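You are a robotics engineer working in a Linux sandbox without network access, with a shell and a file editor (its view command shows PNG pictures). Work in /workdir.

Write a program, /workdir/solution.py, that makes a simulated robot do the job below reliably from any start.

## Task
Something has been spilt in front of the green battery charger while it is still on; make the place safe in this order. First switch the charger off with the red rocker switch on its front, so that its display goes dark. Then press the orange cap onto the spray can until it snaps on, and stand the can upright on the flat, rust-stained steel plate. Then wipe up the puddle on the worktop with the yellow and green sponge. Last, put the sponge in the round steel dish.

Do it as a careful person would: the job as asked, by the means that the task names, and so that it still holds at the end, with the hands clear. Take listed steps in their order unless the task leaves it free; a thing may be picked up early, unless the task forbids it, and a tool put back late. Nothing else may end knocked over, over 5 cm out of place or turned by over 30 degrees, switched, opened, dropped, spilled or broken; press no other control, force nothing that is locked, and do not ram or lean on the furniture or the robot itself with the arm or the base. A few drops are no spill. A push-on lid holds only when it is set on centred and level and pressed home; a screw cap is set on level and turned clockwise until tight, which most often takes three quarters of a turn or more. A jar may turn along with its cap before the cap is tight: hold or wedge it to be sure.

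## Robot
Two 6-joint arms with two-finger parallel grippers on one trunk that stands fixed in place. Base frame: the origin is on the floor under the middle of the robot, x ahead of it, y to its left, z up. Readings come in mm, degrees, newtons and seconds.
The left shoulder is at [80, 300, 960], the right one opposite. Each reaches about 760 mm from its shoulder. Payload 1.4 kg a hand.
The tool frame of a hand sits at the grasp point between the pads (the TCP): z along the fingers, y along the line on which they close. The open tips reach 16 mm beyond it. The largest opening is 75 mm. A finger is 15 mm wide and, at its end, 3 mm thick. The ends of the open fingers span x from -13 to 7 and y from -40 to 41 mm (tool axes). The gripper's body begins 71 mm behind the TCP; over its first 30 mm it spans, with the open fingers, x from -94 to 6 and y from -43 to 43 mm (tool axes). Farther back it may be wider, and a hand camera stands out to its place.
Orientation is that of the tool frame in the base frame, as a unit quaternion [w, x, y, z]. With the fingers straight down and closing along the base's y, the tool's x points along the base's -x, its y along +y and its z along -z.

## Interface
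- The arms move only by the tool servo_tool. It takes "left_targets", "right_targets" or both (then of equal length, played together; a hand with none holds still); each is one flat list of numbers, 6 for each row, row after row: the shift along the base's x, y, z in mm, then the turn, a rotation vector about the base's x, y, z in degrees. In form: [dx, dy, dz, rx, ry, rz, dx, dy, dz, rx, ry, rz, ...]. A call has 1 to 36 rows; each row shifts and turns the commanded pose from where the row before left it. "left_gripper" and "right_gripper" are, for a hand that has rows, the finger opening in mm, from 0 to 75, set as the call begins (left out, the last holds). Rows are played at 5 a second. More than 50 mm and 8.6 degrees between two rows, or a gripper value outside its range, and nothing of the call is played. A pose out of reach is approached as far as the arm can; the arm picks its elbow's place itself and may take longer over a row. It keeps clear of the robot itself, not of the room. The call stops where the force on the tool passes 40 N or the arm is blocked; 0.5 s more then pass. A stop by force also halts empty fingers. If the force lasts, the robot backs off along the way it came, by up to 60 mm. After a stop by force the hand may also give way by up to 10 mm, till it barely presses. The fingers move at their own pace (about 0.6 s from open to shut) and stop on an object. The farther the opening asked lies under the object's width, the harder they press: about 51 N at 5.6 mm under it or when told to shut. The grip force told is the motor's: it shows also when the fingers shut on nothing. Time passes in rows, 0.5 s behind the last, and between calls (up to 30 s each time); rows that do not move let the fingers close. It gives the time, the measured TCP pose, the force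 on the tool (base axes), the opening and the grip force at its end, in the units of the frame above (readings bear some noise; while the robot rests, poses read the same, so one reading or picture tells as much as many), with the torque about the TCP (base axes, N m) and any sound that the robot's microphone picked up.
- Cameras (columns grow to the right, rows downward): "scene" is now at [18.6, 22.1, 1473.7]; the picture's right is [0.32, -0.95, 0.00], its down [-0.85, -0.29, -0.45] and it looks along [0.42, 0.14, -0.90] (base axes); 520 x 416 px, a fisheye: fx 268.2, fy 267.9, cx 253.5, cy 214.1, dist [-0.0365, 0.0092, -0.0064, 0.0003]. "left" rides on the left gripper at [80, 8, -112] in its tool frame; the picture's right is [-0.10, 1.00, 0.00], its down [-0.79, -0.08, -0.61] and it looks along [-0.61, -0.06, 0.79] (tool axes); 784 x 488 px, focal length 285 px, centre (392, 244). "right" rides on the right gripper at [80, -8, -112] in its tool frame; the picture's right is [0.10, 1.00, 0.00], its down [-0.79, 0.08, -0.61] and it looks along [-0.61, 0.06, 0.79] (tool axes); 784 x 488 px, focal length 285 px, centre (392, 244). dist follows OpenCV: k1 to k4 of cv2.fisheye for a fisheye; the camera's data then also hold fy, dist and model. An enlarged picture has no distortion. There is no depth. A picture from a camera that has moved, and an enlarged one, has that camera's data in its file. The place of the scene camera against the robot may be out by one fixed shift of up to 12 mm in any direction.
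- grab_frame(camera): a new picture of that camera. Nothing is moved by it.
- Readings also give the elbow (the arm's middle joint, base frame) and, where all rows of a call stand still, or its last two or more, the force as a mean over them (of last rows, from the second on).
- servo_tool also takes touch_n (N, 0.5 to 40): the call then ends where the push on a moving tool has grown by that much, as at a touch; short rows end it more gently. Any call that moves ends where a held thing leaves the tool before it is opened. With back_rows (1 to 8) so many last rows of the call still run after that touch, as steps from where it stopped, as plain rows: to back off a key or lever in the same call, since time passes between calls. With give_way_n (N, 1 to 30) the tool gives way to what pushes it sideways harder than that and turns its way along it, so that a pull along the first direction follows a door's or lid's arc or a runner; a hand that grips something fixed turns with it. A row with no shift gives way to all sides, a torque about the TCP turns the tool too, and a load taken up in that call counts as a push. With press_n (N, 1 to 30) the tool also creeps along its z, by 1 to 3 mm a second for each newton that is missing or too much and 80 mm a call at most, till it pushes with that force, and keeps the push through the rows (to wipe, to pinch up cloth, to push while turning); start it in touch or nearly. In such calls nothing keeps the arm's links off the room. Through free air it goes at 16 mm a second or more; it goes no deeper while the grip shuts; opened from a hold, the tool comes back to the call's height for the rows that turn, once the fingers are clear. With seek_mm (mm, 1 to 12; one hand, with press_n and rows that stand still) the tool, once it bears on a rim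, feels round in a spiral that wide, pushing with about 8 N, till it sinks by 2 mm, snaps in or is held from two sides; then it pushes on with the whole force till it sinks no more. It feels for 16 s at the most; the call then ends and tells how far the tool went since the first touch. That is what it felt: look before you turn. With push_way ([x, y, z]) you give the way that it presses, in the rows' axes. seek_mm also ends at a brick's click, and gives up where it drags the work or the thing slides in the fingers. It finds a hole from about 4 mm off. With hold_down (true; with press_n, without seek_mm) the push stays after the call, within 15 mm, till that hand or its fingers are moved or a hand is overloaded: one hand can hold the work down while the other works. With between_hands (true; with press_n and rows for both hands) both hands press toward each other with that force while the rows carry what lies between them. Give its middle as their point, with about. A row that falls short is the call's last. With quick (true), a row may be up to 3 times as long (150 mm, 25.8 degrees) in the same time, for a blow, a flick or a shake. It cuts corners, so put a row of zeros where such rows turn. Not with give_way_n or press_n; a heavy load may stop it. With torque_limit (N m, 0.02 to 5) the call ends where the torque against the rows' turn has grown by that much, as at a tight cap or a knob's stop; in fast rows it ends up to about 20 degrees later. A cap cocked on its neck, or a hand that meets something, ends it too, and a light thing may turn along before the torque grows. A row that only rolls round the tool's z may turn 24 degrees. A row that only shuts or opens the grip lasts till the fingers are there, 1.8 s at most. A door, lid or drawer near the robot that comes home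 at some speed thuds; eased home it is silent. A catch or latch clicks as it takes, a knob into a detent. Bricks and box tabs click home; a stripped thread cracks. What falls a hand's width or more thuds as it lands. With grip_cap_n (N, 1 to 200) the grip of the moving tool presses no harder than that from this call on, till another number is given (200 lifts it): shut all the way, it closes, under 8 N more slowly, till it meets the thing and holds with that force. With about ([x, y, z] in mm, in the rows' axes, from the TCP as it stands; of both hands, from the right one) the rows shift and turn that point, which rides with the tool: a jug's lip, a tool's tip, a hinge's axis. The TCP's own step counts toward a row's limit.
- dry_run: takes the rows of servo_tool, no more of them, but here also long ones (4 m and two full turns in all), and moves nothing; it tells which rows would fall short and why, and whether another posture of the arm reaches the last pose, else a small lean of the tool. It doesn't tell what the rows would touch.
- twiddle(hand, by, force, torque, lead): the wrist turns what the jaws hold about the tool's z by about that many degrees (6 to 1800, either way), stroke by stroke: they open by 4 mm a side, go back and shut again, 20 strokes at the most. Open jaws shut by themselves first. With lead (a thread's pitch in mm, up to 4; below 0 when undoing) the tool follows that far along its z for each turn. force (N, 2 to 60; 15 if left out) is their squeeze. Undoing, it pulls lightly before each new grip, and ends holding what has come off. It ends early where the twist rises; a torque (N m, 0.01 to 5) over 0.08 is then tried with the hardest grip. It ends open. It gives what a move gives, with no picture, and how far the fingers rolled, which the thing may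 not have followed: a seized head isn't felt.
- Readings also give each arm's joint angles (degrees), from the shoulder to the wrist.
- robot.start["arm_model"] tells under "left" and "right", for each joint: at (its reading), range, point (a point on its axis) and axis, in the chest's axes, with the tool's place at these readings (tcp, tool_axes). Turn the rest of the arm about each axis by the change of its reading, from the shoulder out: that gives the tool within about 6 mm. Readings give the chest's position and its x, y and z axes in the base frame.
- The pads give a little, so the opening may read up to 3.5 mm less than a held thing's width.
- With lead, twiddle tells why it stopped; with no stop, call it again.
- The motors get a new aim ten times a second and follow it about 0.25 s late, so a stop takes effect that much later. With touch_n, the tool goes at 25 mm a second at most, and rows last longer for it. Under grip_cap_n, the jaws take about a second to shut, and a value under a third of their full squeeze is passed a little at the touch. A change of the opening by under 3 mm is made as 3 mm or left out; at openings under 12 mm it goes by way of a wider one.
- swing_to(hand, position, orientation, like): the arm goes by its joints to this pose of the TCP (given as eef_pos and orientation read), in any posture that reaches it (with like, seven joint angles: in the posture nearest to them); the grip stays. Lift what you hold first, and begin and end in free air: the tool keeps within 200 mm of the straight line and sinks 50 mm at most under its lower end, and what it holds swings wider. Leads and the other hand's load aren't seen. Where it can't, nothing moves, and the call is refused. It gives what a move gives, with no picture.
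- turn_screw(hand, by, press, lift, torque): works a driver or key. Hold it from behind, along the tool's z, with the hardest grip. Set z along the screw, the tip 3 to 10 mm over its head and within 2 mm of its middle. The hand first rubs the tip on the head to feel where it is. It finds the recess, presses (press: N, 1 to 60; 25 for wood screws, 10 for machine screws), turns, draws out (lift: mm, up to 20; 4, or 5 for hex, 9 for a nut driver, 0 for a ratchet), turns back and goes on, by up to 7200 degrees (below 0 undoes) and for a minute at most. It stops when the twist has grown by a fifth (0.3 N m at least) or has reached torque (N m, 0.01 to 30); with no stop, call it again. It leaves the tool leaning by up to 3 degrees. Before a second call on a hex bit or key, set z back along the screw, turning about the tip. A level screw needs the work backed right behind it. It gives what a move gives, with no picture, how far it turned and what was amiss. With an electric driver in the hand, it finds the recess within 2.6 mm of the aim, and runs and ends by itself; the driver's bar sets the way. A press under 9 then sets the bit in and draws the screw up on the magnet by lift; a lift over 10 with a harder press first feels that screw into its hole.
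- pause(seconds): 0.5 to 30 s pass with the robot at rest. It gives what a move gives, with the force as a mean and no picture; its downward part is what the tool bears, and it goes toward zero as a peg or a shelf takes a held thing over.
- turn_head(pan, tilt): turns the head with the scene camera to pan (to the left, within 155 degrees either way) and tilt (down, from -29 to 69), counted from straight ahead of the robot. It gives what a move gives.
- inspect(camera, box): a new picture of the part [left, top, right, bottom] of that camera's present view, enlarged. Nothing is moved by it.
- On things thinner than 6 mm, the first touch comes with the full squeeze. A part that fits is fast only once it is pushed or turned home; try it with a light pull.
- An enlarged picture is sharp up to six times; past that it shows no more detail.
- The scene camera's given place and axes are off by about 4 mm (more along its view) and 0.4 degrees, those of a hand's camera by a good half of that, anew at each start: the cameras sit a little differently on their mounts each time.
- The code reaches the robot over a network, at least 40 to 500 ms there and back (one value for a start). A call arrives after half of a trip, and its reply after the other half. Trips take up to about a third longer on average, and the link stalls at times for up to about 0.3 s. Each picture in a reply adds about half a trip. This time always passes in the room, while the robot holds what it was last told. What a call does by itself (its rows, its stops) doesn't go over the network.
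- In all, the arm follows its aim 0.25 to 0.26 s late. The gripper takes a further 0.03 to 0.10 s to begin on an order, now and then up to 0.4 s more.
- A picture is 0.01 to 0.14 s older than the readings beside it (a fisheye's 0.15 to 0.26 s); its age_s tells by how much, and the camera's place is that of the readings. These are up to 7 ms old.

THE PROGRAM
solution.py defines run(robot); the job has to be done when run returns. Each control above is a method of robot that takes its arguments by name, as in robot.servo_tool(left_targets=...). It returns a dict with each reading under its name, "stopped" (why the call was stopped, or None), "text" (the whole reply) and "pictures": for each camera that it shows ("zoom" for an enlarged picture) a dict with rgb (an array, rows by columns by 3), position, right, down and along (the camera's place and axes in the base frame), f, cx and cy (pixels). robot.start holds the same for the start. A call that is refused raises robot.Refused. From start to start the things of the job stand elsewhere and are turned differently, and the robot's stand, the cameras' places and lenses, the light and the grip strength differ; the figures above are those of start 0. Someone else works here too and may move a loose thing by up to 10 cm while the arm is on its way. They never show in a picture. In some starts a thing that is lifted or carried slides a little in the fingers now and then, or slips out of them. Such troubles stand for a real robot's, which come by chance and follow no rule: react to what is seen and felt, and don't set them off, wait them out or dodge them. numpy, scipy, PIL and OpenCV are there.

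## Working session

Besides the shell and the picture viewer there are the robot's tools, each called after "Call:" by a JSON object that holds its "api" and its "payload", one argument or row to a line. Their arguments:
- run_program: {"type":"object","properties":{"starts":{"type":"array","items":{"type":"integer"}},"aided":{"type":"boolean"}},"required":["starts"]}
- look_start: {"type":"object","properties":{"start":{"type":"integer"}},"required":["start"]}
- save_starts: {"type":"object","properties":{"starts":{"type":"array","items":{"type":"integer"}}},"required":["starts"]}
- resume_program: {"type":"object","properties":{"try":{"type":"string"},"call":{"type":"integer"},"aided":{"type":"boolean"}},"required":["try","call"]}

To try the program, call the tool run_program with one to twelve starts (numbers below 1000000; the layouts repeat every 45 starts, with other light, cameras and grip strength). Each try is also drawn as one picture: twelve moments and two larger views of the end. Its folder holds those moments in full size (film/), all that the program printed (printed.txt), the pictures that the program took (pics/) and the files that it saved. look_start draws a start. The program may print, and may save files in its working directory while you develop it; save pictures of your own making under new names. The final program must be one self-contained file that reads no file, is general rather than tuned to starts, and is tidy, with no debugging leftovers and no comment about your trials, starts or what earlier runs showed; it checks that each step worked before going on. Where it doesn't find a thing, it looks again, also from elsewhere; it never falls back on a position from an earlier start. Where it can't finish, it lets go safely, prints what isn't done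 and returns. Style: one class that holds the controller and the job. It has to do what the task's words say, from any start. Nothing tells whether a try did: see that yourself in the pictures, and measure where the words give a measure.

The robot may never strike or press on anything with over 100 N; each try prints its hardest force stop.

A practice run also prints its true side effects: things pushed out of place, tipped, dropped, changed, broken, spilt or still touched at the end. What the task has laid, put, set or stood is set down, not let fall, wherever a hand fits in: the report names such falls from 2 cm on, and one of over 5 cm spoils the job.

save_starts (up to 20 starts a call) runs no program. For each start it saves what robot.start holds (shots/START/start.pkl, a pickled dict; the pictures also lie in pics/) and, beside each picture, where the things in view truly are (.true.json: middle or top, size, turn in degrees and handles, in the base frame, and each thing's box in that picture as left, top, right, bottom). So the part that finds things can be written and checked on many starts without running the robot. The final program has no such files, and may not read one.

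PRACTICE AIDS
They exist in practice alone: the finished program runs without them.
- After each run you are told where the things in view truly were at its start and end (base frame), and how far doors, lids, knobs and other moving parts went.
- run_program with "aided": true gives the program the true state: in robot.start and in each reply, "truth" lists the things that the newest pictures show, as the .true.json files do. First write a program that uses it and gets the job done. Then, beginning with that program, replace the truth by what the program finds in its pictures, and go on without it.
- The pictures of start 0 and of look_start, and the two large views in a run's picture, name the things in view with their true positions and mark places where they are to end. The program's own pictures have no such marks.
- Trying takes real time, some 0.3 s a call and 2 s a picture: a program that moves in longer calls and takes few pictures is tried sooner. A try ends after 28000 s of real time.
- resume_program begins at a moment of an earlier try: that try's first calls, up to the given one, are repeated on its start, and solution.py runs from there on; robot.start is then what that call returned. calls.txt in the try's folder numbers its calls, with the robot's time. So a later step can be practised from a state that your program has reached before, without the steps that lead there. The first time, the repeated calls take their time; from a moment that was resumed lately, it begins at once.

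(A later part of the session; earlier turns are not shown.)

```bash
cd /workdir; cat dev/p6_job.py
```

```text
# ---------------------------------------------------------------- the controller and the job

OUTLINES = {"cap": cap_outline, "can": can_outline, "capped can": capped_can_outline, "rocker": rocker_outline,
            "charger": charger_side_outline, "sponge": sponge_outline}
SPOTTERS = {"charger": spot_charger, "can": spot_can, "cap": spot_cap, "capped can": spot_capped_can,
            "plate": spot_plate, "sponge": spot_sponge, "dish": spot_dish}
LOADS = {"cap": CAP_SHAPE[::9], "capped can": CAN_SHAPE[::9], "sponge": SPONGE_SHAPE[::3]}
# By how many degrees a picture may put a thing's lean right, where its outline tells little of that.
TILT_SLACK = {"can": 1.0, "capped can": 0.4}
# The height of each thing's middle, and the radius of a ball that holds it.
BALLS = {"cap": (23, 42), "can": (85, 95), "capped can": (85, 95), "rocker": (0, 25), "charger": (66, 150),
         "plate": (6, 95), "sponge": (16, 60), "dish": (21, 80)}


class Job:
    """Makes the place safe. All poses are kept in the frame in which the scene camera sees the things."""

    def __init__(self, robot):
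        self.robot, self.now = robot, robot.start
        self.things, self.edge, self.puddle = {}, None, None
        self.head_view, self.mounts = None, {}
        self.heard, self.clicked, self.snapped = "", False, False
        self.doubted, self.slide_limit = set(), 20
        self.dice = np.random.default_rng(0)
        self.load, self.held = dict.fromkeys(SIDE), dict.fromkeys(SIDE)
        self.aim = {hand: self.reading(hand) for hand in SIDE}
        self.force = {hand: np.zeros(3) for hand in SIDE}
        self.senses = {hand: np.zeros(6) for hand in SIDE}
        self.bias = {hand: np.zeros(6) for hand in SIDE}
        self.shift = {hand: np.zeros(3) for hand in SIDE}
        self.skew = {hand: np.eye(3) for hand in SIDE}

    # ------------------------------------------------------------ moving

    def reading(self, hand):
        """The tool's pose as the motors tell it."""
        w, x, y, z = self.now[hand + "_orientation"]
        return np.array(self.now[hand + "_eef_pos"], float), Rotation.from_quat([x, y, z, w]).as_matrix()

    def pose(self, hand):
        """The tool's pose, corrected by what its camera has seen."""
        place, axes = self.reading(hand)
        return place + self.shift[hand], self.skew[hand] @ axes

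    def opening(self, hand):
        return self.now[hand + "_opening"]

    def servo(self, hand, aims, **options):
        """Plays rows that lead the commanded pose through some poses, and keeps track of where that ends."""
        while aims:
            poses = [self.aim[hand]]
            for aim in aims:
                way = step_between(poses[-1], aim)
                count = int(max(np.linalg.norm(way[:3]) / 45, np.linalg.norm(way[3:]) / 8)) + 1
                poses += zip(*between(poses[-1], aim, count))
            rows = np.array([step_between(*pair) for pair in zip(poses, poses[1:37])]).round(4)
            self.now = self.robot.servo_tool(**{hand + "_targets": rows.ravel().tolist()}, **options)
            self.heard += str(self.now.get("heard", ""))
            self.aim[hand], aims = poses[len(rows)], poses[len(rows) + 1:]
            short = re.search(r"out of reach.*?row (\d+).*?short by ([\d.]+) mm and ([\d.]+) deg", self.now["text"])
            if self.now["stopped"]:
                self.aim[hand] = self.reading(hand)
                lost = re.search(r"row (\d+).*left the tool", self.now["stopped"])
                if lost and self.gripping(hand):
                    aims = poses[int(lost[1]) + 1:]
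                elif rows.any():
                    raise RuntimeError(f"the {hand} arm was stopped ({self.now['stopped']})")
            elif short:
                row, (place, axes) = rows[int(short[1]) - 1], poses[int(short[1])]
                missing = float(short[2]) + float(short[3])
                share = min(missing / (np.linalg.norm(row.reshape(2, 3), axis=1).sum() + 0.1), 1)
                self.aim[hand] = place - share * row[:3], turn(-share * row[3:]) @ axes
                aims = poses[int(short[1]) + 1:]
                if missing > 10:
                    raise RuntimeError(f"the {hand} arm does not reach so far")

    def grip(self, hand, opening):
        self.servo(hand, [self.aim[hand]] * 5, **{hand + "_gripper": opening})

    def follow(self, hand, path):
        """Leads the tool through poses, a row for each, exerting the force that goes with each."""
        old, aims, bias = self.reading(hand), [], self.bias[hand]
        for place, axes, force in path:
            new = place - self.shift[hand], self.skew[hand].T @ axes
            self.senses[hand] = np.clip(self.senses[hand] + joint_turns(hand, old, new) / 0.3, -1, 1)
            aims.append(aim_for(hand, new[0] + bias[:3], turn(bias[3:]) @ new[1], force, self.senses[hand]))
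            old = new
        self.force[hand] = np.zeros(3)
        self.servo(hand, aims)
        self.force[hand] = np.array(path[-1][2], float)

    def line(self, hand, start, goal, step):
        """The straight path between two poses, by so many mm a row."""
        way = step_between(start, goal)
        count = int(max(np.linalg.norm(way[:3]), 4.2 * np.linalg.norm(way[3:])) / step) + 1
        return [(*pose, self.force[hand]) for pose in zip(*between(start, goal, count))]

    def move(self, hand, place, axes=None, step=30.0):
        here = self.pose(hand)
        self.follow(hand, self.line(hand, here, (place, here[1] if axes is None else axes), step))

    def settle(self, hand, place, axes, way, within=1.8, step=15.0):
        """Comes to a pose along a direction; on a miss it comes again the same way, so that friction acts the same."""
        run_up, bias, short = (place - 14 * way, axes), self.bias[hand], 0.0
        for _ in range(4):
            path = self.line(hand, self.pose(hand), run_up, step)
            self.follow(hand, path + self.line(hand, run_up, (place, axes), 6))
            miss = step_between(self.pose(hand), (place, axes))
            if np.linalg.norm(miss[:3]) < within and np.linalg.norm(miss[3:]) < 0.6 * within:
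                return
            if short > 7 and miss[:3] @ way > max(0.65 * short, 7):
                self.bias[hand] = bias
                self.move(hand, place - (short + 14) * way, axes, step)
                raise RuntimeError(f"something is in the {hand} hand's way")
            short = miss[:3] @ way
            self.bias[hand] = np.clip(self.bias[hand] + 0.9 * miss, -BIAS_LIMIT, BIAS_LIMIT)
        if np.linalg.norm(miss[:3]) > within + 7:
            raise RuntimeError(f"the {hand} hand does not get to its place")

    def press(self, hand, way, depth, force):
        """Goes a few mm along a direction, builds up a force there without losing the pose, and eases off.

        If the arm is stopped meanwhile, the hand comes back to that pose without the force.
        """
        place, axes = self.pose(hand)
        path = [(place + d * way, axes, self.force[hand]) for d in np.linspace(0, depth, int(depth / 4) + 2)[1:]]
        shares = np.r_[np.arange(1, 13) / 12, 1, 1, 1, np.arange(8)[::-1] / 8]
        starts = np.where(np.arange(len(shares)) < 12, 1 - shares, 0)[:, None] * self.force[hand]
        path += [(place + depth * way, axes, push) for push in starts + shares[:, None] * force * way]
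        self.heard = ""
        try:
            self.follow(hand, path)
        except RuntimeError:
            self.move(hand, place + depth * way, axes, 6)

    def obstacles(self, *left_out):
        found = {"worktop": [solid([self.edge + 500, 0], 0, size=(1000, 3000))]}
        for name, (place, axes) in self.things.items():
            found[name] = solids_of(name, place, heading(axes[:, 0]))
        return [obstacle for name in found if name not in left_out for obstacle in found[name]]

    def spheres(self, hand):
        """Spheres in tool axes that cover the hand and what it holds."""
        spheres = hand_spheres(hand, self.opening(hand))
        if not self.load[hand]:
            return spheres
        points = self.held[hand][0] + LOADS[self.load[hand]] @ self.held[hand][1].T
        return np.vstack([spheres, np.c_[points, np.zeros(len(points))]])

    def room(self, hand, places, axes):
        return arm_posture(hand, places - self.shift[hand], axes)[3]

    def radial(self, hand, place):
        return heading(place - self.shift[hand] - arm_foot(hand))

    def eased(self, hand, place, axes):
        """A pose on the way to the work, turned as little as it takes to give the joints room."""
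        turns = grid(np.arange(0, 21, 4), np.arange(-16, 17, 4)) @ np.array([level(self.radial(hand, place) - 90), UP])
        frames = turn(turns) @ axes
        gap = clearance(hand, np.tile(place, (len(frames), 1)), frames, self.spheres(hand), self.obstacles())
        room = self.room(hand, place, frames)
        score = np.minimum(room, 16) + np.minimum(gap, 20) - 0.3 * np.linalg.norm(turns, axis=1)
        return place, frames[np.argmax(score)]

    def travel(self, hand, place, axes, step=30.0):
        """Goes to a pose by the two stops that keep the hand and its load best clear of everything and in reach."""
        ends, obstacles, spheres = (self.pose(hand), (place, axes)), self.obstacles(), self.spheres(hand)

        def stops(detour):
            return [(p + row[:3], turn(row[3:]) @ a) for (p, a), row in zip(ends, detour) if row.any()] + [ends[1]]

        def cost(detour):
            legs = list(zip([ends[0], *stops(detour)], stops(detour)))
            lengths = np.array([np.linalg.norm(step_between(*leg) * [1, 1, 1, 3, 3, 3]) for leg in legs])
            counts = np.int32(lengths / 15) + 1
            places, frames = (np.vstack(part) for part in zip(*(between(*leg, n) for leg, n in zip(legs, counts))))
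            tight = np.maximum(40 - clearance(hand, places, frames, spheres, obstacles), 0) / 13
            short = np.maximum(14 - self.room(hand, places, frames), 0) / 4
            return 60 * len(legs) + np.repeat(lengths / counts, counts) @ (1 + tight ** 4 + short ** 4)

        heights = np.array([end[0][2] for end in ends])
        detours = [np.zeros((2, 6))]
        for rise, back in grid([0, 30, 60, 100, 150, 200], [0, 50, 110]):
            shifts = np.outer(max(heights.max(), heights.min() + rise) - heights, UP)
            detours.append(np.c_[shifts - [back * unit(a[:, 2] * [1, 1, 0]) for _, a in ends], np.zeros((2, 3))])
        least, best = min(((cost(detour), detour) for detour in detours), key=lambda pair: pair[0])
        free = [1, 1, 1, 0, 0, 0.25] if self.load[hand] else [1, 1, 1, 0.25, 0.25, 0.25]
        for count, spread in enumerate(np.linspace(50, 10, 200)):
            detour = best.copy()
            detour[count % 2] += spread * self.dice.standard_normal(6) * free
            least, best = min((least, best), (cost(detour), detour), key=lambda pair: pair[0])
        for stop in stops(best):
            self.settle(hand, *stop, np.zeros(3), 9, step)

    def unfold(self):
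        """Brings both hands up from in front of the bench and out of the scene camera's view."""
        x, y, z, w = Rotation.from_matrix(tool_axes(0, 20)).as_quat().tolist()
        for hand, side in SIDE.items():
            for _ in range(8):
                with contextlib.suppress(self.robot.Refused):
                    self.now = self.robot.swing_to(hand=hand, position=[270, 310 * side, 1000],
                                                   orientation=[w, x, y, z], like=[0, -23, 0, 119, 64, 90, 0])
                    self.aim[hand] = self.reading(hand)
                    self.move(hand, *parking(hand))
                    break

    def park(self, hand):
        """Takes the hand out of the scene camera's view, keeping what it holds upright."""
        (place, axes), here = parking(hand), self.pose(hand)
        if self.load[hand]:
            axes = turn([0, 0, heading(axes[:, 1]) - heading(here[1][:, 1])]) @ here[1]
        if self.edge and apart(place, here[0]) > 40:
            self.travel(hand, place, axes)

    # ------------------------------------------------------------ seeing

    def turn_head(self, pan, tilt):
        self.now = self.robot.turn_head(pan=pan, tilt=tilt)
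        self.head_view = self.robot.grab_frame(camera="scene")["pictures"]["scene"]

    def mount(self, hand):
        """A hand camera's whole view, in tool axes."""
        if hand not in self.mounts:
            place, axes = self.reading(hand)
            pic = self.robot.grab_frame(camera=hand)["pictures"][hand]
            self.mounts[hand] = carried(pic, axes.T, -axes.T @ place)
        return self.mounts[hand]

    def look(self, camera, middle, radius):
        """An enlarged picture of the ball round a point."""
        if camera == "scene":
            view = self.head_view
        else:
            place, axes = self.pose(camera)
            view = carried(self.mount(camera), axes, place)
        way = unit(middle - view["position"])
        across = unit(np.cross(view["down"], way))
        rim = project(view, middle + ring(radius, 0) @ np.array([across, np.cross(way, across), way]))
        size = np.array(view["rgb"].shape[1::-1])
        low = np.clip(rim.min(0), 0, size - 40)
        box = [int(v) for v in (*low, *np.clip(rim.max(0), low + 40, size))]
        pic = self.robot.inspect(camera=camera, box=box)["pictures"]["zoom"]
        if camera != "scene":
            pic = carried(pic, self.skew[camera], place - self.skew[camera] @ self.reading(camera)[0])
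        return develop(pic)

    def survey(self, *names):
        """Finds everything on the worktop anew; looks on, also from elsewhere, for the things named."""
        found = {}
        for pan, tilt in HEAD_POSES:
            self.turn_head(pan, tilt)
            for aside in (0, 340, -340):
                pic = self.look("scene", np.array([620, aside, WORKTOP + 40]), 260)
                self.edge = self.edge or spot_edge(pic)
                for name, spot in SPOTTERS.items():
                    seen = spot(pic)
                    if seen and (name not in found or seen[2] > found[name][2]):
                        found[name] = seen
            if self.edge and all(name in found for name in names):
                break
        found = {name: seen[:2] for name, seen in found.items()}
        self.things.update(found)
        for name in names:
            if name not in found:
                raise RuntimeError(f"the {name} is not to be seen")
        if not self.edge:
            raise RuntimeError("the worktop's edge is not to be seen")
        self.things = found

    def recheck(self, near, *left_out):
        """Tells which loose things round a point the scene camera shows, past the arm, to have been moved."""
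        pic, moved = self.look("scene", near, 260), []
        for name, (place, _) in list(self.things.items()):
            if name not in ("charger", "rocker", *left_out) and apart(place, near) < 250:
< truncated lines 275-570 >
...vel(hand, hold - 100 * ahead, axes)
        self.sight(hand, "capped can", 36)
        self.settle(hand, hold - 52 * ahead, axes, ahead, 3)
        self.sight(hand, "capped can", 10)
        self.settle(hand, hold, axes, ahead, 2.2, 10)
        self.take_up(hand, "capped can", 0)
        place = self.pose(hand)[0]
        self.follow(hand, [(place, axes, share * CAN_WEIGHT * UP) for share in (0.5, 1)])
        self.settle(hand, place + CAN_LIFT * UP, axes, np.zeros(3), 5, 6)

    def carry_can(self, hand, foot):
        """Brings the can's foot to a place in short stages, minding after each how it hangs in the fingers."""
        for _ in range(30):
            self.check_held(hand)
            here = self.held_pose(hand)[0]
            way = (foot - here) * [1, 1, 0]
            beside = min(distance_to(obstacle, np.r_[here[:2], WORKTOP]) for obstacle in self.obstacles("worktop"))
            if self.pose(hand)[0][2] - here[2] > CAN_GRIP + self.slide_limit and beside > CAN_RADIUS + 8:
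                self.slide_limit += 10
                self.press(hand, -UP, max(here[2] - WORKTOP, 1), 2.5)
                self.release(hand)
                raise RuntimeError("the can has slid down in the fingers")
            if abs(foot[2] - here[2]) > 8:
                goal = here + (foot[2] - here[2]) * UP
            elif np.linalg.norm(way) > 5:
                goal = foot - way * max(1 - 28 / np.linalg.norm(way), 0)
            else:
                return
            yaw = np.clip(self.turn_outward(hand, goal), -8, 8)
            self.settle(hand, *self.pose_for_held(hand, goal, yaw), np.zeros(3), 5, 12)
        raise RuntimeError("the can does not get over the plate")

    def stand_can(self, hand="left"):
        if self.load[hand]:
            self.survey("plate")
        else:
            self.survey("capped can", "plate")
            self.take_can(hand)
        top = self.things["plate"][0] + PLATE_SIZE[2] * UP
        if apart(self.pose(hand)[0], top) > 260:
            self.travel(hand, *self.pose_for_held(hand, top + CAN_LIFT * UP, self.turn_outward(hand, top)))
        for _ in range(2):
            self.recheck(self.things["plate"][0])
            self.carry_can(hand, self.things["plate"][0] + CAN_LIFT * UP)
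        self.set_down(hand, self.things["plate"][0] + PLATE_SIZE[2] * UP)
        self.park(hand)
        self.survey("capped can", "plate")
        if apart(self.raised("capped can", PLATE_SIZE[2]), self.things["plate"][0]) > 30:
            raise RuntimeError("the can is not on the plate")

    # ------------------------------------------------------------ the sponge

    def sponge_grasps(self, hand, sponge, choices):
        """Tool poses across a sponge's width, for rows of yaw, lean, side tilt and two offsets, and their merit."""
        place, angle = sponge[0], heading(sponge[1][:, 0])
        yaw, lean, tilt, along, across = choices.T
        frames = (turn(np.outer(yaw + angle, UP)) @ turn(np.outer(tilt, [1, 0, 0]))
                  @ turn(np.outer(-lean, [0, 1, 0])) @ tool_axes(0, 0))
        spheres, obstacles = hand_spheres(hand, 75), self.obstacles("sponge", "worktop")
        lowest = np.min((spheres[:, :3] @ frames.swapaxes(1, 2))[..., 2] - spheres[:, 3], 1)
        height = np.maximum(9 - lowest, SPONGE_GRIP)
        places = place + np.c_[along, across, height] @ turn([0, 0, angle]).T
        merit = np.min([clearance(hand, places, frames, spheres, obstacles), self.room(hand, places, frames),
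                        self.room(hand, places + 45 * UP, frames) + 8], 0).clip(None, 25)
        body = solids_of("sponge", place, angle)
        tight = np.maximum(5.5 - clearance(hand, places, frames, spheres, body), 0)
        shallow = np.maximum(np.abs(along) + 25 * np.abs(np.sin(np.radians(yaw))) - 40, 0)
        flaws = np.c_[tilt, wrap(yaw, 180), along, across, tight, shallow, height - SPONGE_GRIP]
        return places, frames, merit - np.abs(flaws) @ [0.2, 0.15, 0.15, 0.1, 2.5, 3, 2]

    def working_grasp(self, hand, sponge):
        """The best grasp with which the sponge, kept flat, can also be brought past the puddle and into the dish."""
        choices = grid([-3, 0, 3, 177, 180, 183], np.arange(40, 57, 2), [0], [-14, 0, 14], [0])
        places, frames, merit = self.sponge_grasps(hand, sponge, choices)
        puddle = self.puddle.mean(0)
        for foot in (self.things["dish"][0] + (DISH_HEIGHT + 12) * UP, puddle + 45 * level(self.radial(hand, puddle))):
            onward = turn(np.outer(self.radial(hand, foot) - np.array([heading(f[:, 2]) for f in frames]), UP))
            there = foot + (onward @ (places - sponge[0])[..., None])[..., 0]
            merit = np.minimum(merit, self.room(hand, there, onward @ frames))
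        return choices[np.argmax(merit)], merit.max()

    def plan_turn(self, hand):
        """A grasp, a place and a turn with which the sponge can be laid so that the hand can work with it."""
        sponge = self.things["sponge"]
        choices = grid(np.add.outer([0, 180], np.arange(-32, 33, 8)).ravel(), np.arange(-24, 55, 6),
                       [-6, 0, 6], [-32, -18, 0, 18, 32], [0])
        for spread in (1, 1, 0.7, 0.5, 0.3, 0):
            choices = choices[np.argsort(-self.sponge_grasps(hand, sponge, choices)[2])[:60]]
            if spread:
                choices = np.vstack([choices, *(choices + spread * self.dice.normal(0, [4, 4, 3, 5, 3], (12, 60, 5)))])
        merit, plans = self.sponge_grasps(hand, sponge, choices)[2], []
        for spot in self.free_spots(sponge[0], 62, "sponge")[:60:4]:
            for yaw in range(-90, 91, 15):
                laid = spot, turn([0, 0, yaw]) @ sponge[1]
                both = np.minimum(merit, self.sponge_grasps(hand, laid, choices)[2] + 3)
                effort = 0.03 * (apart(spot, sponge[0]) + abs(yaw))
                worth = both.max() + min(self.working_grasp(hand, laid)[1], 20) - effort
                plans.append((worth, both.max(), choices[np.argmax(both)], spot, yaw))
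        if not plans or max(plans, key=lambda plan: plan[0])[1] < -20:
            raise RuntimeError("there is no free way to the sponge")
        return max(plans, key=lambda plan: plan[0])[2:]

    def grasp_sponge(self, hand, choice, opening):
        def grasp():
            return [part[0] for part in self.sponge_grasps(hand, self.things["sponge"], choice[None])[:2]]

        place, axes = grasp()
        self.grip(hand, 75)
        self.travel(hand, *self.eased(hand, place - 35 * axes[:, 2] + 48 * UP, axes))
        self.sight(hand, "sponge", 36)
        for within in (4, 1.8):
            place, axes = grasp()
            self.settle(hand, place + 28 * UP, axes, -UP, within)
            self.sight(hand, "sponge", 10)
        place, axes = grasp()
        self.move(hand, place, axes, 6)
        high = self.pose(hand)[0][2] - place[2]
        if high > 3:
            self.move(hand, place - min(high, 7) * UP, axes, 6)
        if self.pose(hand)[0][2] - place[2] > 6:
            raise RuntimeError("the fingers do not get round the sponge")
        self.take_up(hand, "sponge", opening)
        self.move(hand, self.pose(hand)[0] + 20 * UP, step=10)
        if not self.gripping(hand):
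            self.move(hand, place, step=10)
            self.release(hand)
            raise RuntimeError("the fingers have no good hold of the sponge")

    def take_sponge(self, hand):
        """Takes the sponge to work with it, after laying it better if the hand cannot take it so as it lies."""
        choice, merit = self.working_grasp(hand, self.things["sponge"])
        if merit < 10:
            choice, spot, yaw = self.plan_turn(hand)
            self.grasp_sponge(hand, choice, 44)
            self.place_held(hand, spot + 15 * UP, 4, yaw)
            self.set_down(hand, spot)
            self.park(hand)
            self.survey("sponge", "dish")
            choice, merit = self.working_grasp(hand, self.things["sponge"])
            if merit < 5:
                raise RuntimeError("the sponge lies badly for the hand")
        self.grasp_sponge(hand, choice, 33)
        self.move(hand, self.pose(hand)[0] + 30 * UP, step=15)

    def hold_sponge_aside(self, hand):
        """Holds the sponge where the arm hides neither the dish nor the puddle, and finds the things anew."""
        if not self.load[hand]:
            self.survey("sponge", "dish")
            self.take_sponge(hand)
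        beside = np.maximum(self.things["dish"][0] + [-60, 130 * SIDE[hand], 90], [self.edge + 60, -620, 0])
        self.travel(hand, *self.pose_for_held(hand, beside, self.turn_outward(hand, beside)), 20)
        self.check_held(hand)
        self.survey("dish")

    def wet_patches(self, near, radius):
        """The wet patches of the worktop round a point, the largest first."""
        patches = wet_points(self.look("scene", near, radius), self.obstacles("worktop"))
        return [patch for patch in patches if 15 < patch.mean(0)[0] - self.edge < 260]

    def find_puddle(self):
        for pan, tilt in HEAD_POSES:
            self.turn_head(pan, tilt)
            patches = self.wet_patches(np.array([self.edge + 130, 0, WORKTOP]), 260)
            if patches and len(patches[0]) > 150:
                return np.vstack([patch for patch in patches if apart(patch.mean(0), patches[0].mean(0)) < 100])
        raise RuntimeError("the puddle is not to be seen")

    def scrub(self, hand, wet):
        """Rubs the sponge to and fro over some points, lane by lane, with a light push."""
        middle = (wet.min(0) + wet.max(0)) / 2
        out, push = level(self.radial(hand, middle)), 4.0
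        side = np.cross(UP, out)
        lane, stroke = np.abs((wet - middle) @ np.c_[out, side]).max(0) + [-15, 40]
        place, axes = self.pose_for_held(hand, middle, self.turn_outward(hand, middle))
        spheres, obstacles, stations = self.spheres(hand), self.obstacles("worktop"), []
        for offset in np.linspace(-max(lane, 12), max(lane, 12), max(int(lane / 20) + 2, 3)):
            line = place + offset * out + np.outer(np.arange(-stroke, stroke + 5, 10), side)
            frames = np.array([axes] * len(line))
            line = line[(clearance(hand, line, frames, spheres, obstacles) > 8) & (self.room(hand, line, frames) > 8)]
            stations += [*line, *line[-2::-1]]
        if len(stations) < 3:
            raise RuntimeError("there is no room to wipe")
        self.travel(hand, stations[0] + (DISH_HEIGHT + 12) * UP, axes, 20)
        self.settle(hand, stations[0] + 20 * UP, axes, -UP, 6)
        self.check_held(hand)
        drags = 0.6 * push * uniform_filter1d(unit(np.diff(stations, axis=0, prepend=stations[:1])), 3, axis=0)
        path = [(stations[0] + rise * UP, axes, np.zeros(3)) for rise in (15, 10, 5, 0)]
        path += [(stations[0], axes, -share * push * UP) for share in (0.33, 0.66)]
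        path += [(station, axes, drag - push * UP) for station, drag in zip(stations, drags)]
        path += [(stations[-1], axes, share * path[-1][2]) for share in (0.66, 0.33, 0)]
        self.follow(hand, path + [(stations[-1] + rise * UP, axes, np.zeros(3)) for rise in (10, 20, 30)])
        self.check_held(hand)

    def wipe(self, hand="right"):
        if self.puddle is None:
            self.survey("sponge", "dish")
            self.puddle = self.find_puddle()
        wet, middle = [self.puddle], self.puddle.mean(0)
        self.hold_sponge_aside(hand)
        for _ in range(3):
            self.scrub(hand, np.vstack(wet))
            self.hold_sponge_aside(hand)
            wet = [patch for patch in self.wet_patches(middle, 130) if apart(patch.mean(0), middle) < 100]
            if not wet:
                return
        raise RuntimeError("the worktop is still wet")

    def stow_sponge(self, hand="right"):
        self.hold_sponge_aside(hand)
        dish = self.things["dish"][0]
        self.travel(hand, *self.pose_for_held(hand, dish + (DISH_HEIGHT + 16) * UP, self.turn_outward(hand, dish)), 20)
        self.check_held(hand)
        self.set_down(hand, dish + DISH_FLOOR * UP)
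        self.park(hand)
        self.survey("sponge", "dish")
        if apart(self.raised("sponge", DISH_FLOOR), self.things["dish"][0]) > 25:
            raise RuntimeError("the sponge is not in the dish")

    # ------------------------------------------------------------ the whole job

    def regroup(self):
        """After a mishap: notes what the hands still hold and takes them out of the way."""
        for hand in SIDE:
            if self.load[hand] and not self.gripping(hand):
                self.load[hand] = None
            if not self.load[hand]:
                self.force[hand] = np.zeros(3)
                self.grip(hand, 75)
            self.park(hand)
            if not self.load[hand]:
                self.shift[hand], self.skew[hand] = np.zeros(3), np.eye(3)

    def let_go(self):
        """Sets down what the hands hold on a free part of the worktop."""
        for hand in SIDE:
            if self.load[hand]:
                self.survey()
                spots = self.free_spots(np.array([self.edge + 90, 100 * SIDE[hand], WORKTOP]), 55)
                if not len(spots):
                    raise RuntimeError(f"there is no room for the {self.load[hand]}")
                poses = [self.pose_for_held(hand, spot, self.turn_outward(hand, spot)) for spot in spots]
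                places, frames = (np.array(part) for part in zip(*poses))
                gaps = [clearance(hand, places - back * unit(frames[..., 2] * [1, 1, 0]), frames,
                                  hand_spheres(hand, 75), self.obstacles("worktop")) for back in (0, 50, 100)]
                best = np.argmax(np.min([*gaps, 2 * self.room(hand, places, frames)], 0).clip(None, 40))
                self.travel(hand, places[best] + 25 * UP, frames[best])
                self.set_down(hand, spots[best])
                self.park(hand)

    def attempt(self, action):
        """Runs an action and tells whether it went through."""
        try:
            action()
        except (RuntimeError, LookupError, ValueError, self.robot.Refused) as trouble:
            print(f"Trouble: {trouble}.")
            return False
        return True

    def run(self):
        steps = {"switch the charger off": self.switch_off, "press the cap onto the can": self.cap_can,
                 "stand the can on the plate": self.stand_can, "wipe up the puddle": self.wipe,
                 "put the sponge in the dish": self.stow_sponge}
        self.attempt(self.unfold)
        for words, step in list(steps.items()):
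            for _ in range(5):
                if self.attempt(step):
                    del steps[words]
                    break
                self.attempt(self.regroup)
            else:
                self.attempt(self.let_go)
                print("Not done: " + "; ".join(steps) + ".")
                return
        print("The job is done.")


def run(robot):
    Job(robot).run()
```

```bash
cd /workdir; sed -n 272,575p dev/p6_job.py
```

```text
        pic, moved = self.look("scene", near, 260), []
        for name, (place, _) in list(self.things.items()):
            if name not in ("charger", "rocker", *left_out) and apart(place, near) < 250:
                seen = SPOTTERS[name](pic)
                if seen and seen[2] > 0.45 and 20 < apart(seen[0], place) < 130:
                    self.things[name] = seen[:2]
                    moved.append(name)
        return moved

    def doubt(self, name):
        """Breaks a step off, once for each thing, so that a thing that seems to have been moved is sought anew."""
        if name not in self.doubted:
            self.doubted.add(name)
            raise RuntimeError(f"the {name} seems to have been moved")

    def raised(self, name, height):
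        """Puts right the place of a thing that stands so high over the worktop."""
        (place, axes), eye = self.things[name], self.head_view["position"]
        self.things[name] = place + (eye - place) * height / (eye[2] - place[2]), axes
        return self.things[name][0]

    def measure(self, pic, name, place, axes, span, least=0.42, slides=(0, 0, 0)):
        """A thing's pose in a hand camera's picture, sought within span mm of a guess, or where it may have slid."""
        tilt = TILT_SLACK.get(name, 3) * (1 if span > 12 else 0.4)
        steps = np.linspace(-span, span, min(int(span), 36) + 1)
        depths = steps[::9] if 20 < span < 50 else [0]
        way = unit(place + BALLS[name][0] * axes[:, 2] - pic["position"])
        across = unit(np.cross(pic["down"], way))
        shifts = grid(steps, steps, depths) @ np.array([across, np.cross(way, across), way])
        shifts = (shifts[:, None] + slides).reshape(-1, 3)
        place, axes, share = fit(pic, OUTLINES[name], place, axes, shifts, (20, 20, 20, tilt, tilt, 3))
        if share < least:
            raise RuntimeError(f"the {name} is not where it was")
        return place, axes

    def register(self, hand, name, seen):
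        """Corrects the hand's pose so that a thing which its camera has seen is where it is known to stand."""
        if name != "rocker" and apart(seen[0], self.things[name][0]) > 22:
            self.doubt(name)
        tool = self.pose(hand)[0]
        fix = np.eye(3) if name == "rocker" else swing(seen[1][:, 2], UP)
        self.skew[hand] = fix @ self.skew[hand]
        self.shift[hand] = self.shift[hand] + self.things[name][0] - tool - fix @ (seen[0] - tool)
        self.things[name] = self.things[name][0], fix @ seen[1] if name == "sponge" else self.things[name][1]

    def sight(self, hand, name, span):
        """Sets the hand right by the thing it is coming to, if all round that is still in its place."""
        place, axes = self.things[name]
        for other in self.recheck(place, name):
            self.doubt(other)
        pic = self.look(hand, place + BALLS[name][0] * UP, BALLS[name][1] + span)
        self.register(hand, name, self.measure(pic, name, place, axes, span))

    # ------------------------------------------------------------ holding

    def gripping(self, hand):
        return self.opening(hand) > 15 and self.now[hand + "_grip_force"] > 1.2

    def take_up(self, hand, name, opening):
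        """Shuts the fingers on a thing."""
        self.grip(hand, opening)
        if not self.gripping(hand):
            raise RuntimeError(f"the fingers did not shut on the {name}")
        self.load[hand] = name
        self.note_held(hand, self.things.pop(name))

    def note_held(self, hand, pose):
        place, axes = self.pose(hand)
        self.held[hand] = axes.T @ (pose[0] - place), axes.T @ pose[1]

    def held_pose(self, hand):
        place, axes = self.pose(hand)
        return place + axes @ self.held[hand][0], axes @ self.held[hand][1]

    def check_held(self, hand, pic=None):
        """Makes sure that the load is still there, and measures how it lies in the fingers where that shows."""
        name, (place, axes) = self.load[hand], self.held_pose(hand)
        if not self.gripping(hand):
            raise RuntimeError(f"the {name} has slipped out of the fingers")
        if name == "sponge":
            return
        pic = pic or self.look(hand, place + BALLS[name][0] * axes[:, 2], BALLS[name][1] + 14)
        with contextlib.suppress(RuntimeError):
            if name == "cap":
                self.note_held(hand, self.measure(pic, name, place, axes, 14))
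            else:
                inward = unit((pic["position"] - place) * [1, 1, 0])
                slides = grid(np.arange(-63, 8, 7), np.arange(-5, 26, 5)) @ np.array([UP, inward])
                seen = self.measure(pic, name, place, axes, 4, slides=slides)
                if abs(seen[0][2] - place[2]) > 5:
                    self.note_held(hand, seen)

    def pose_for_held(self, hand, foot, yaw=0.0):
        """The tool's pose with which its load stands upright at a place, turned by so many degrees."""
        (place, axes), held = self.pose(hand), self.held_pose(hand)
        fix = turn([0, 0, yaw]) @ swing(held[1][:, 2], UP)
        return foot + fix @ (place - held[0]), fix @ axes

    def place_held(self, hand, foot, within, yaw=0.0):
        self.settle(hand, *self.pose_for_held(hand, foot, yaw), -UP, within, 12)

    def turn_outward(self, hand, place):
        """The turn about the vertical that makes the fingers point away from the shoulder at a place."""
        return wrap(self.radial(hand, place) + 90 - heading(self.pose(hand)[1][:, 1]))

    def set_down(self, hand, foot):
        """Lowers the load until it bears on what is under it, lets it go and draws the hand away."""
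        self.place_held(hand, foot + 10 * UP, 3.5)
        self.press(hand, -UP, 10, 2.5 if self.load[hand] == "capped can" else 1)
        self.release(hand)

    def release(self, hand):
        name, pose = self.load[hand], self.held_pose(hand)
        self.grip(hand, 75)
        self.load[hand], self.things[name] = None, pose
        place, axes = self.pose(hand)
        away = 36 * UP if name == "sponge" else -95 * unit(axes[:, 2] * [1, 1, 0])
        self.move(hand, place + away, step=12)

    def free_spots(self, near, radius, *left_out):
        """Dry places on the worktop with so much room round them, the nearest to a point first."""
        spots = grid(self.edge + np.arange(radius + 10, 240, 15), near[1] + np.arange(-150, 151, 15), [WORKTOP])
        gaps = [distance_to(obstacle, spots) for obstacle in self.obstacles("worktop", *left_out)]
        if self.puddle is not None:
            gaps.append(np.linalg.norm(spots[:, None] - self.puddle[::10], axis=2).min(1))
        spots = spots[np.min(gaps, 0) > radius]
        return spots[np.argsort(np.linalg.norm((spots - near)[:, :2], axis=1))]

    # ------------------------------------------------------------ the charger

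    def find_rocker(self):
        place, axes = self.things["charger"]
        place = place + axes @ ROCKER_PLACE
        steps = np.arange(-20, 21, 2.0)
        place, _, share = fit(self.look("scene", place, 70), rocker_outline, place, axes @ turn([0, 12, 0]),
                              grid([0], steps, steps) @ axes.T, (0.01, 20, 20, 0.01, 0.01, 0.01))
        if share < 0.4:
            raise RuntimeError("the rocker switch is not to be seen")
        self.things["rocker"] = place, axes @ turn([0, 12, 0])
        return place, axes

    def press_rocker(self, hand):
        """Presses the lower half of the rocker with the shut fingers until it clicks."""
        rocker, front = self.find_rocker()
        inward, spot = front[:, 0], rocker + front @ [-2, 0, -10]
        choices = grid(np.arange(-20, 51, 5), np.arange(50, 86, 5), np.arange(-100, 101, 20))
        axes = front @ np.array([tool_axes(*choice) for choice in choices])
        fingers = axes[..., 2]
        stations = [spot + 4 * inward - 16 * fingers, spot - 10 * inward - 30 * fingers, spot - 76 * fingers]
        spheres, obstacles = hand_spheres(hand, 0), self.obstacles("charger")
        gap = np.min([clearance(hand, places, axes, spheres, obstacles) for places in stations], 0)
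        room = np.minimum(self.room(hand, stations[0], axes), self.room(hand, spot - 136 * fingers, axes))
        seen = np.mean([in_sight(spot + axes @ [80, 0, -back], np.tile(rocker, (len(axes), 1)), obstacles, margin)
                        for back in (188, 248) for margin in (5, 15)], 0)
        score = np.minimum(gap, room).clip(None, 30) - 0.02 * np.abs(choices[:, 2]) - 8 * (1 - seen)
        score[fingers @ inward < 0.6] = 0
        if score.max() < 3:
            raise RuntimeError("there is no free way to the rocker switch")
        axes = axes[np.argmax(score)]
        touching = spot - 16 * axes[:, 2]
        self.grip(hand, 0)
        self.travel(hand, touching - 120 * axes[:, 2], axes)
        self.sight(hand, "rocker", 36)
        for dip, force in ((14, 8), (20, 10), (10, 11)):
            way = front @ turn([0, dip, 0])[:, 0]
            self.settle(hand, touching - 60 * axes[:, 2], axes, axes[:, 2], 4)
            self.sight(hand, "rocker", 12)
            self.settle(hand, touching - 10 * way, axes, way)
            self.press(hand, way, 14, force)
            self.move(hand, touching - 20 * way, axes)
            self.clicked = "click" in self.heard
            if self.clicked:
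                break
        self.move(hand, touching - 100 * axes[:, 2], axes)

    def display_lit(self, hand):
        """Whether the display glows, seen from far to the left; if the can hides it even so, the click has to tell."""
        self.travel(hand, *self.eased(hand, np.array([290.0, 570.0, 1100.0]), tool_axes(-15, 66)))
        self.grip(hand, 75)
        place, axes = self.things["charger"]
        pic = self.look(hand, place + BALLS["charger"][0] * UP, 250)
        seen = self.measure(pic, "charger", place, axes, 100, 0.3)
        free = in_sight(pic["position"], place + DIGITS @ axes.T, self.obstacles("charger"), 8)
        if free.mean() < 0.2:
            return not self.clicked
        return coverage(pic, "glow", seen[0] + DIGITS[free] @ seen[1].T) > 0.04

    def switch_off(self, hand="left"):
        self.survey("charger", "can", "cap")
        if not self.clicked:
            self.press_rocker(hand)
        if self.display_lit(hand):
            self.clicked = False
            raise RuntimeError("the display is still lit")
        self.park(hand)

    # ------------------------------------------------------------ the can

    def take_cap(self, hand):
        """Takes the cap from the side, leaning so that the hand can also bring it over the can."""
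        cap, can = self.things["cap"][0], self.things["can"][0]
        choices = grid(np.arange(-40, 61, 5), np.arange(44, 70, 2))
        axes = np.array([tool_axes(*choice) for choice in choices])
        hold, ahead = cap + CAP_GRIP * UP, unit(axes[..., 2] * [1, 1, 0])
        spheres = hand_spheres(hand, 75)
        gap = np.min([clearance(hand, hold - back * ahead, axes, spheres, self.obstacles("cap", "worktop"))
                      for back in (0, 25, 50)], 0)
        ground = np.min([clearance(hand, hold - back * ahead, axes, spheres, self.obstacles(*self.things))
                         for back in (0, 50)], 0)
        over_can = np.array([tool_axes(self.radial(hand, can), lean) for lean in choices[:, 1]])
        room = self.room(hand, hold, axes), self.room(hand, can + (CAN_HEIGHT + 12 + CAP_GRIP) * UP, over_can)
        askew = np.abs(choices[:, 0] - self.radial(hand, cap))
        score = np.min([gap, 2 * ground, *room], 0).clip(None, 25) - 0.01 * askew
        best = np.argmax(score)
        if score[best] < 2:
            raise RuntimeError("there is no free way to the cap")
        axes, ahead = axes[best], ahead[best]
        self.grip(hand, 75)
        self.travel(hand, *self.eased(hand, hold - 90 * ahead + 35 * UP, axes))
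        self.sight(hand, "cap", 36)
        self.settle(hand, *self.eased(hand, hold - 48 * ahead + 6 * UP, axes), ahead, 4)
        self.sight(hand, "cap", 12)
        self.settle(hand, hold, axes, ahead, step=10)
        self.sight(hand, "cap", 8)
        if np.linalg.norm(hold - self.pose(hand)[0]) > 2:
            self.settle(hand, hold, axes, ahead)
        self.take_up(hand, "cap", 0)
        self.move(hand, hold + 25 * UP, step=10)
        self.check_held(hand)

    def align_cap(self, hand, span):
        """Measures the held cap and the can in one picture."""
        can = self.things["can"]
        pic = self.look(hand, can[0] + 125 * UP, 95 + span)
        self.check_held(hand, pic)
        self.register(hand, "can", self.measure(pic, "can", *can, span, 0.7))

    def view_of_can(self, hand):
        """A pose short of the can from which its band shows between the held cap and the picture's edge."""
        can = self.things["can"][0]
        out = level(self.radial(hand, can))
        foot = can + CAN_HEIGHT * UP - 95 * out
        place, axes = self.pose_for_held(hand, foot, self.turn_outward(hand, can))
        view = carried(self.mount(hand), axes, place)
        way = rays(view, [view["cx"], 0]) + 1.5 * unit(foot - CAP_RADIUS * out - view["position"])
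        band = can + BAND_TOP * UP - CAN_RADIUS * out - view["position"]
        return place + max(band[2] - way[2] * (band @ out) / (way @ out), -15) * UP, axes

    def snap_cap(self, hand):
        """Sets the held cap on the can, centred and level, and presses it until it snaps."""
        can = self.things["can"][0]
        self.travel(hand, *self.view_of_can(hand), 20)
        self.align_cap(hand, 36)
        self.settle(hand, *self.view_of_can(hand), np.zeros(3), 5)
        self.align_cap(hand, 20)
        self.place_held(hand, can + (CAN_HEIGHT + 8) * UP - 45 * level(self.radial(hand, can)), 5)
        for force in (20, 22, 24, 26):
            self.place_held(hand, can + (CAN_HEIGHT + 8) * UP, 2.5)
            self.move(hand, *self.pose_for_held(hand, can + (CAP_SEAT + 16) * UP), 6)
            self.align_cap(hand, 12)
            if apart(self.held_pose(hand)[0], can) < 8:
                self.place_held(hand, can + (CAP_SEAT + 9) * UP, 1.6)
                self.press(hand, -UP, 7, force)
                self.snapped = "snap" in self.heard
                if self.snapped:
                    break
            self.move(hand, self.pose(hand)[0] + 20 * UP, step=10)
        else:
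            raise RuntimeError("the cap does not snap on")
        self.release(hand)

    def cap_can(self, hand="left"):
        if not self.load[hand] and not self.snapped:
            self.survey("can", "cap")
            self.take_cap(hand)
        elif not self.snapped:
            self.survey("can")
        if not self.snapped:
            self.snap_cap(hand)
            self.park(hand)
        self.survey("capped can")

    def take_can(self, hand):
        """Takes the capped can round its body, leaning so that the hand can also bring it over the plate."""
        can, plate = self.things["capped can"][0], self.things["plate"][0] + PLATE_SIZE[2] * UP
        choices = grid(np.arange(-30, 41, 5), np.arange(56, 71, 2))
        axes = np.array([tool_axes(*choice) for choice in choices])
        hold, ahead = can + CAN_GRIP * UP, unit(axes[..., 2] * [1, 1, 0])
        gap = np.min([clearance(hand, hold - back * ahead, axes, hand_spheres(hand, 75), self.obstacles("capped can"))
                      for back in (0, 50)], 0)
        onward = np.array([tool_axes(self.radial(hand, plate), lean) for lean in choices[:, 1]])
        room = np.minimum(self.room(hand, hold + 50 * UP, axes), self.room(hand, plate + (CAN_GRIP + 50) * UP, onward))
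        score = np.minimum(gap, room).clip(None, 25) - 0.02 * np.abs(choices - [self.radial(hand, can), 56]) @ [1, 5]
        best = np.argmax(score)
        if score[best] < 2:
            raise RuntimeError("there is no free way to the can")
        axes, ahead = axes[best], ahead[best]
        self.grip(hand, 75)
        self.travel(hand, hold - 100 * ahead, axes)
        self.sight(hand, "capped can", 36)
        self.settle(hand, hold - 52 * ahead, axes, ahead, 3)
        self.sight(hand, "capped can", 10)
        self.settle(hand, hold, axes, ahead, 2.2, 10)
        self.take_up(hand, "capped can", 0)
```

```bash
cd /workdir; cat dev/probe.py; cat dev/dbg.py; cat dev/p3_shapes.py
```

```text
class Done(BaseException): pass
class Probe(Dbg):
    def tell(self, tag):
        T = {t['name']: t for t in self.robot.grab_frame(camera='left')['truth']}
        l, c = T.get('lid'), T.get('brake cleaner can')
        p, a = self.held_pose('left'); can = self.things['can'][0]
        say('TRUTH', tag, 'off', np.array(l['centre']) - np.array(c['centre']), 'tilt', l['tilt'], c['tilt'], 'can', c['centre'], 'believed', p + 22.75 * a[:, 2] - can - 81 * UP, turn_between(np.eye(3), swing(UP, a[:, 2]))[:2], 'radial', round(self.radial('left', can)), 'lean', round(np.degrees(np.arccos(-self.pose('left')[1][2, 2]))))
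        Dbg.count += 1
        pickle.dump((bare(self.look('left', can + 125 * UP, 107)), (p, a), self.things['can'], self.pose('left'), l, c), open(f'{tag}{Dbg.count}.pkl', 'wb'))
    def press(self, hand, way, depth, force, *a):
        if self.load[hand] != 'cap': return super().press(hand, way, depth, force, *a)
        self.tell('pre'); super().press(hand, way, depth, force, *a); self.tell('post')
        if 'snap' in self.heard: raise Done()
    def switch_off(self): pass
def run(robot):
    try: Probe(robot).run()
    except Done: pass
    finally: flush()

import pickle, time, traceback, sys
np.set_printoptions(precision=1, suppress=True, linewidth=200)
_fit = fit
LOG = []
FITS = []
def fit(pic, outline, place, axes, shifts, slack):
    out = _fit(pic, outline, place, axes, shifts, slack)
    FITS.append((outline, place, axes, out))
    return out
def say(*a):
    LOG.append(' '.join(' '.join(str(x) for x in a).split()).replace('[ ', '[').replace(' ]', ']'))
def bare(pic):
    return {k: v for k, v in pic.items() if k in ('rgb','position','right','down','along','f','cx','cy')}
def caller():
    names = [f.name for f in traceback.extract_stack() if f.name not in ('servo','follow','move','settle','caller','attempt','run','place_held','measure','check_held','<module>')]
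    return '/'.join(names[-2:])
class Dbg(Job):
    count = 0
    def __init__(self, robot):
        super().__init__(robot)
        class Spy:
            def __getattr__(s, k): return getattr(robot, k)
            def servo_tool(s, **k):
                r = robot.servo_tool(**k)
                if r['stopped']: say('  STOP', r['stopped'][:70])
                if 'out of reach' in r['text']: say('  SHORT', [l for l in r['text'].split('\n') if 'out of reach' in l])
                return r
        self.robot = Spy()
    def servo(self, hand, rows, **o):
        w = step_between(self.aim[hand], rows[-1]); n = len(self.heard)
        try: super().servo(hand, rows, **o)
        finally:
            p, a = self.pose(hand)
            say(f"t{self.now['time']:.0f} {caller()} n{len(rows)} {w[:3]} > {p} op{self.opening(hand):.0f} g{self.now[hand+'_grip_force']:.0f}", self.heard[n:], *[l for l in self.now['text'].split('\n') if not l.startswith(('left', 'right', 'chest', 'time', 'head', 'heard', 'stop'))])
    def measure(self, pic, name, place, axes, *a, **k):
        try:
            return super().measure(pic, name, place, axes, *a, **k)
        finally:
            ol, p0, a0, (p, ax, sh) = FITS[-1]
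            im = pic['rgb'][..., ::-1].copy()
            for P, N, c in ol(pic, p, ax):
                for u in project(pic, P): cv2.circle(im, (int(u[0]*16), int(u[1]*16)), 14, (0, 255, 0), -1, cv2.LINE_AA, 4)
            Dbg.count += 1; tag = f'fit{Dbg.count:02d}_{name.replace(" ", "")}'
            cv2.imwrite(tag + '.jpg', im[::-1, ::-1])
            pickle.dump((bare(pic), name, place, axes, a, k), open(tag + '.pkl', 'wb'))
            h = 126 * ('can' in name)
            say(f'  {tag} {caller()} d {p+h*ax[:,2]-place-h*axes[:,2]} rot {turn_between(axes,ax)} share {sh:.2f}')
    def register(self, hand, *a, **k):
        super().register(hand, *a, **k)
        LOG[-1] += ' '.join(f' shift {self.shift[hand]} skew {turn_between(np.eye(3), self.skew[hand])}'.split(' ')).replace('  ', ' ')
    def settle(self, hand, place, axes, way, within=1.8, step=15.0):
        n = len(LOG)
        try: super().settle(hand, place, axes, way, within, step)
        finally:
            k = len(LOG) - n; LOG[-1] += ' '.join(f' SETTLE x{k} w{within} miss {step_between(self.pose(hand), (place, axes))} bias {self.bias[hand][:3]}'.split(' ')).replace('  ', ' ')
    def look(self, camera, middle, radius):
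        self.last = super().look(camera, middle, radius)
        if camera == 'scene':
            Dbg.count += 1; tag = f'sc{Dbg.count:02d}'
            pickle.dump(bare(self.last), open(tag + '.pkl', 'wb')); self.tag = tag
        return self.last
    def survey(self, *a, **k):
        try: return super().survey(*a, **k)
        finally: say('SURVEY', self.tag, self.edge, *[f'{n} {p[:2]} {heading(ax[:,0]):.0f};' for n, (p, ax) in self.things.items()])
    def check_held(self, hand, pic=None):
        if self.load[hand] == 'sponge':
            place, axes = self.held_pose(hand); Dbg.count += 1
            pickle.dump((bare(self.look(hand, place, 130)), place, axes, self.things, caller()), open(f'held{Dbg.count}.pkl', 'wb'))
        return super().check_held(hand, pic)
    def recheck(self, near, *out):
        old = dict(self.things); moved = super().recheck(near, *out); res = []
        for n, (p, a) in old.items():
            if n not in ('charger', 'rocker', *out) and apart(p, near) < 250:
                s = SPOTTERS[n](self.last); res.append(f'{n}: ' + (f'{apart(s[0], p):.0f}mm {s[2]:.2f};' if s else 'unseen;'))
        say('RECHECK', self.tag, caller(), *res, 'MOVED' if moved else '', *moved)
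        return moved
    def display_lit(self, hand):
        g = super().display_lit(hand); say('GLOW', g); return g
    def wet_patches(self, *a):
        w = super().wet_patches(*a); say('WET', self.tag, [len(p) for p in w] or None, *[p.mean(0)[:2] for p in w])
        return w
    def attempt(self, action):
        def wrapped():
            try: action()
            except Exception as e:
                say('TROUBLE', action.__name__, repr(e)); raise
        say('STEP', action.__name__)
        return super().attempt(wrapped)
def flush():
    open('log.txt', 'w').write('\n'.join(LOG) + '\n')
def run(robot):
    try: Dbg(robot).run()
    finally: flush()
CAP_SHAPE = np.vstack([ring(CAP_RADIUS, 0, 72)] + [
    ring(CAP_RADIUS - 4.6 + 4.6 * np.cos(a), CAP_HEIGHT - 4.6 + 4.6 * np.sin(a), 72)
    for a in np.radians([0, 30, 60, 90])])
ROCKER_SHAPE = np.vstack([rounded_rectangle(34, 22, 2, depth)[:, ::-1] for depth in (0, 7)])
CHARGER_SHAPE = np.vstack([
    rounded_rectangle(CHARGER_SIZE[0] - 2 * inset, CHARGER_SIZE[1] - 2 * inset, 7 - inset, height)
    for inset, height in ((2, 6), (0, 10), (0, CHARGER_SIZE[2] - 5), (4, CHARGER_SIZE[2]))])
PLATE_SHAPE = np.vstack([rounded_rectangle(*PLATE_SIZE[:2], 1, height) for height in (0, PLATE_SIZE[2])])
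SPONGE_SHAPE = np.vstack([
    rounded_rectangle(SPONGE_SIZE[0] - 2 * inset, SPONGE_SIZE[1] - 2 * inset, 8.3 - inset, height)
    for inset, height in ((1.8, 0), (0, 1.8), (0, SPONGE_SEAM), (0, 30.4), (1.8, 32.2))])
CAN_SHAPE = np.vstack([ring(CAN_RADIUS, height, 72) for height in np.linspace(0, CAP_SEAT + CAP_HEIGHT, 5)])
DIGITS = ROCKER_PLACE + grid([9], np.arange(60, 132, 2), np.arange(-12, 13, 2))
```

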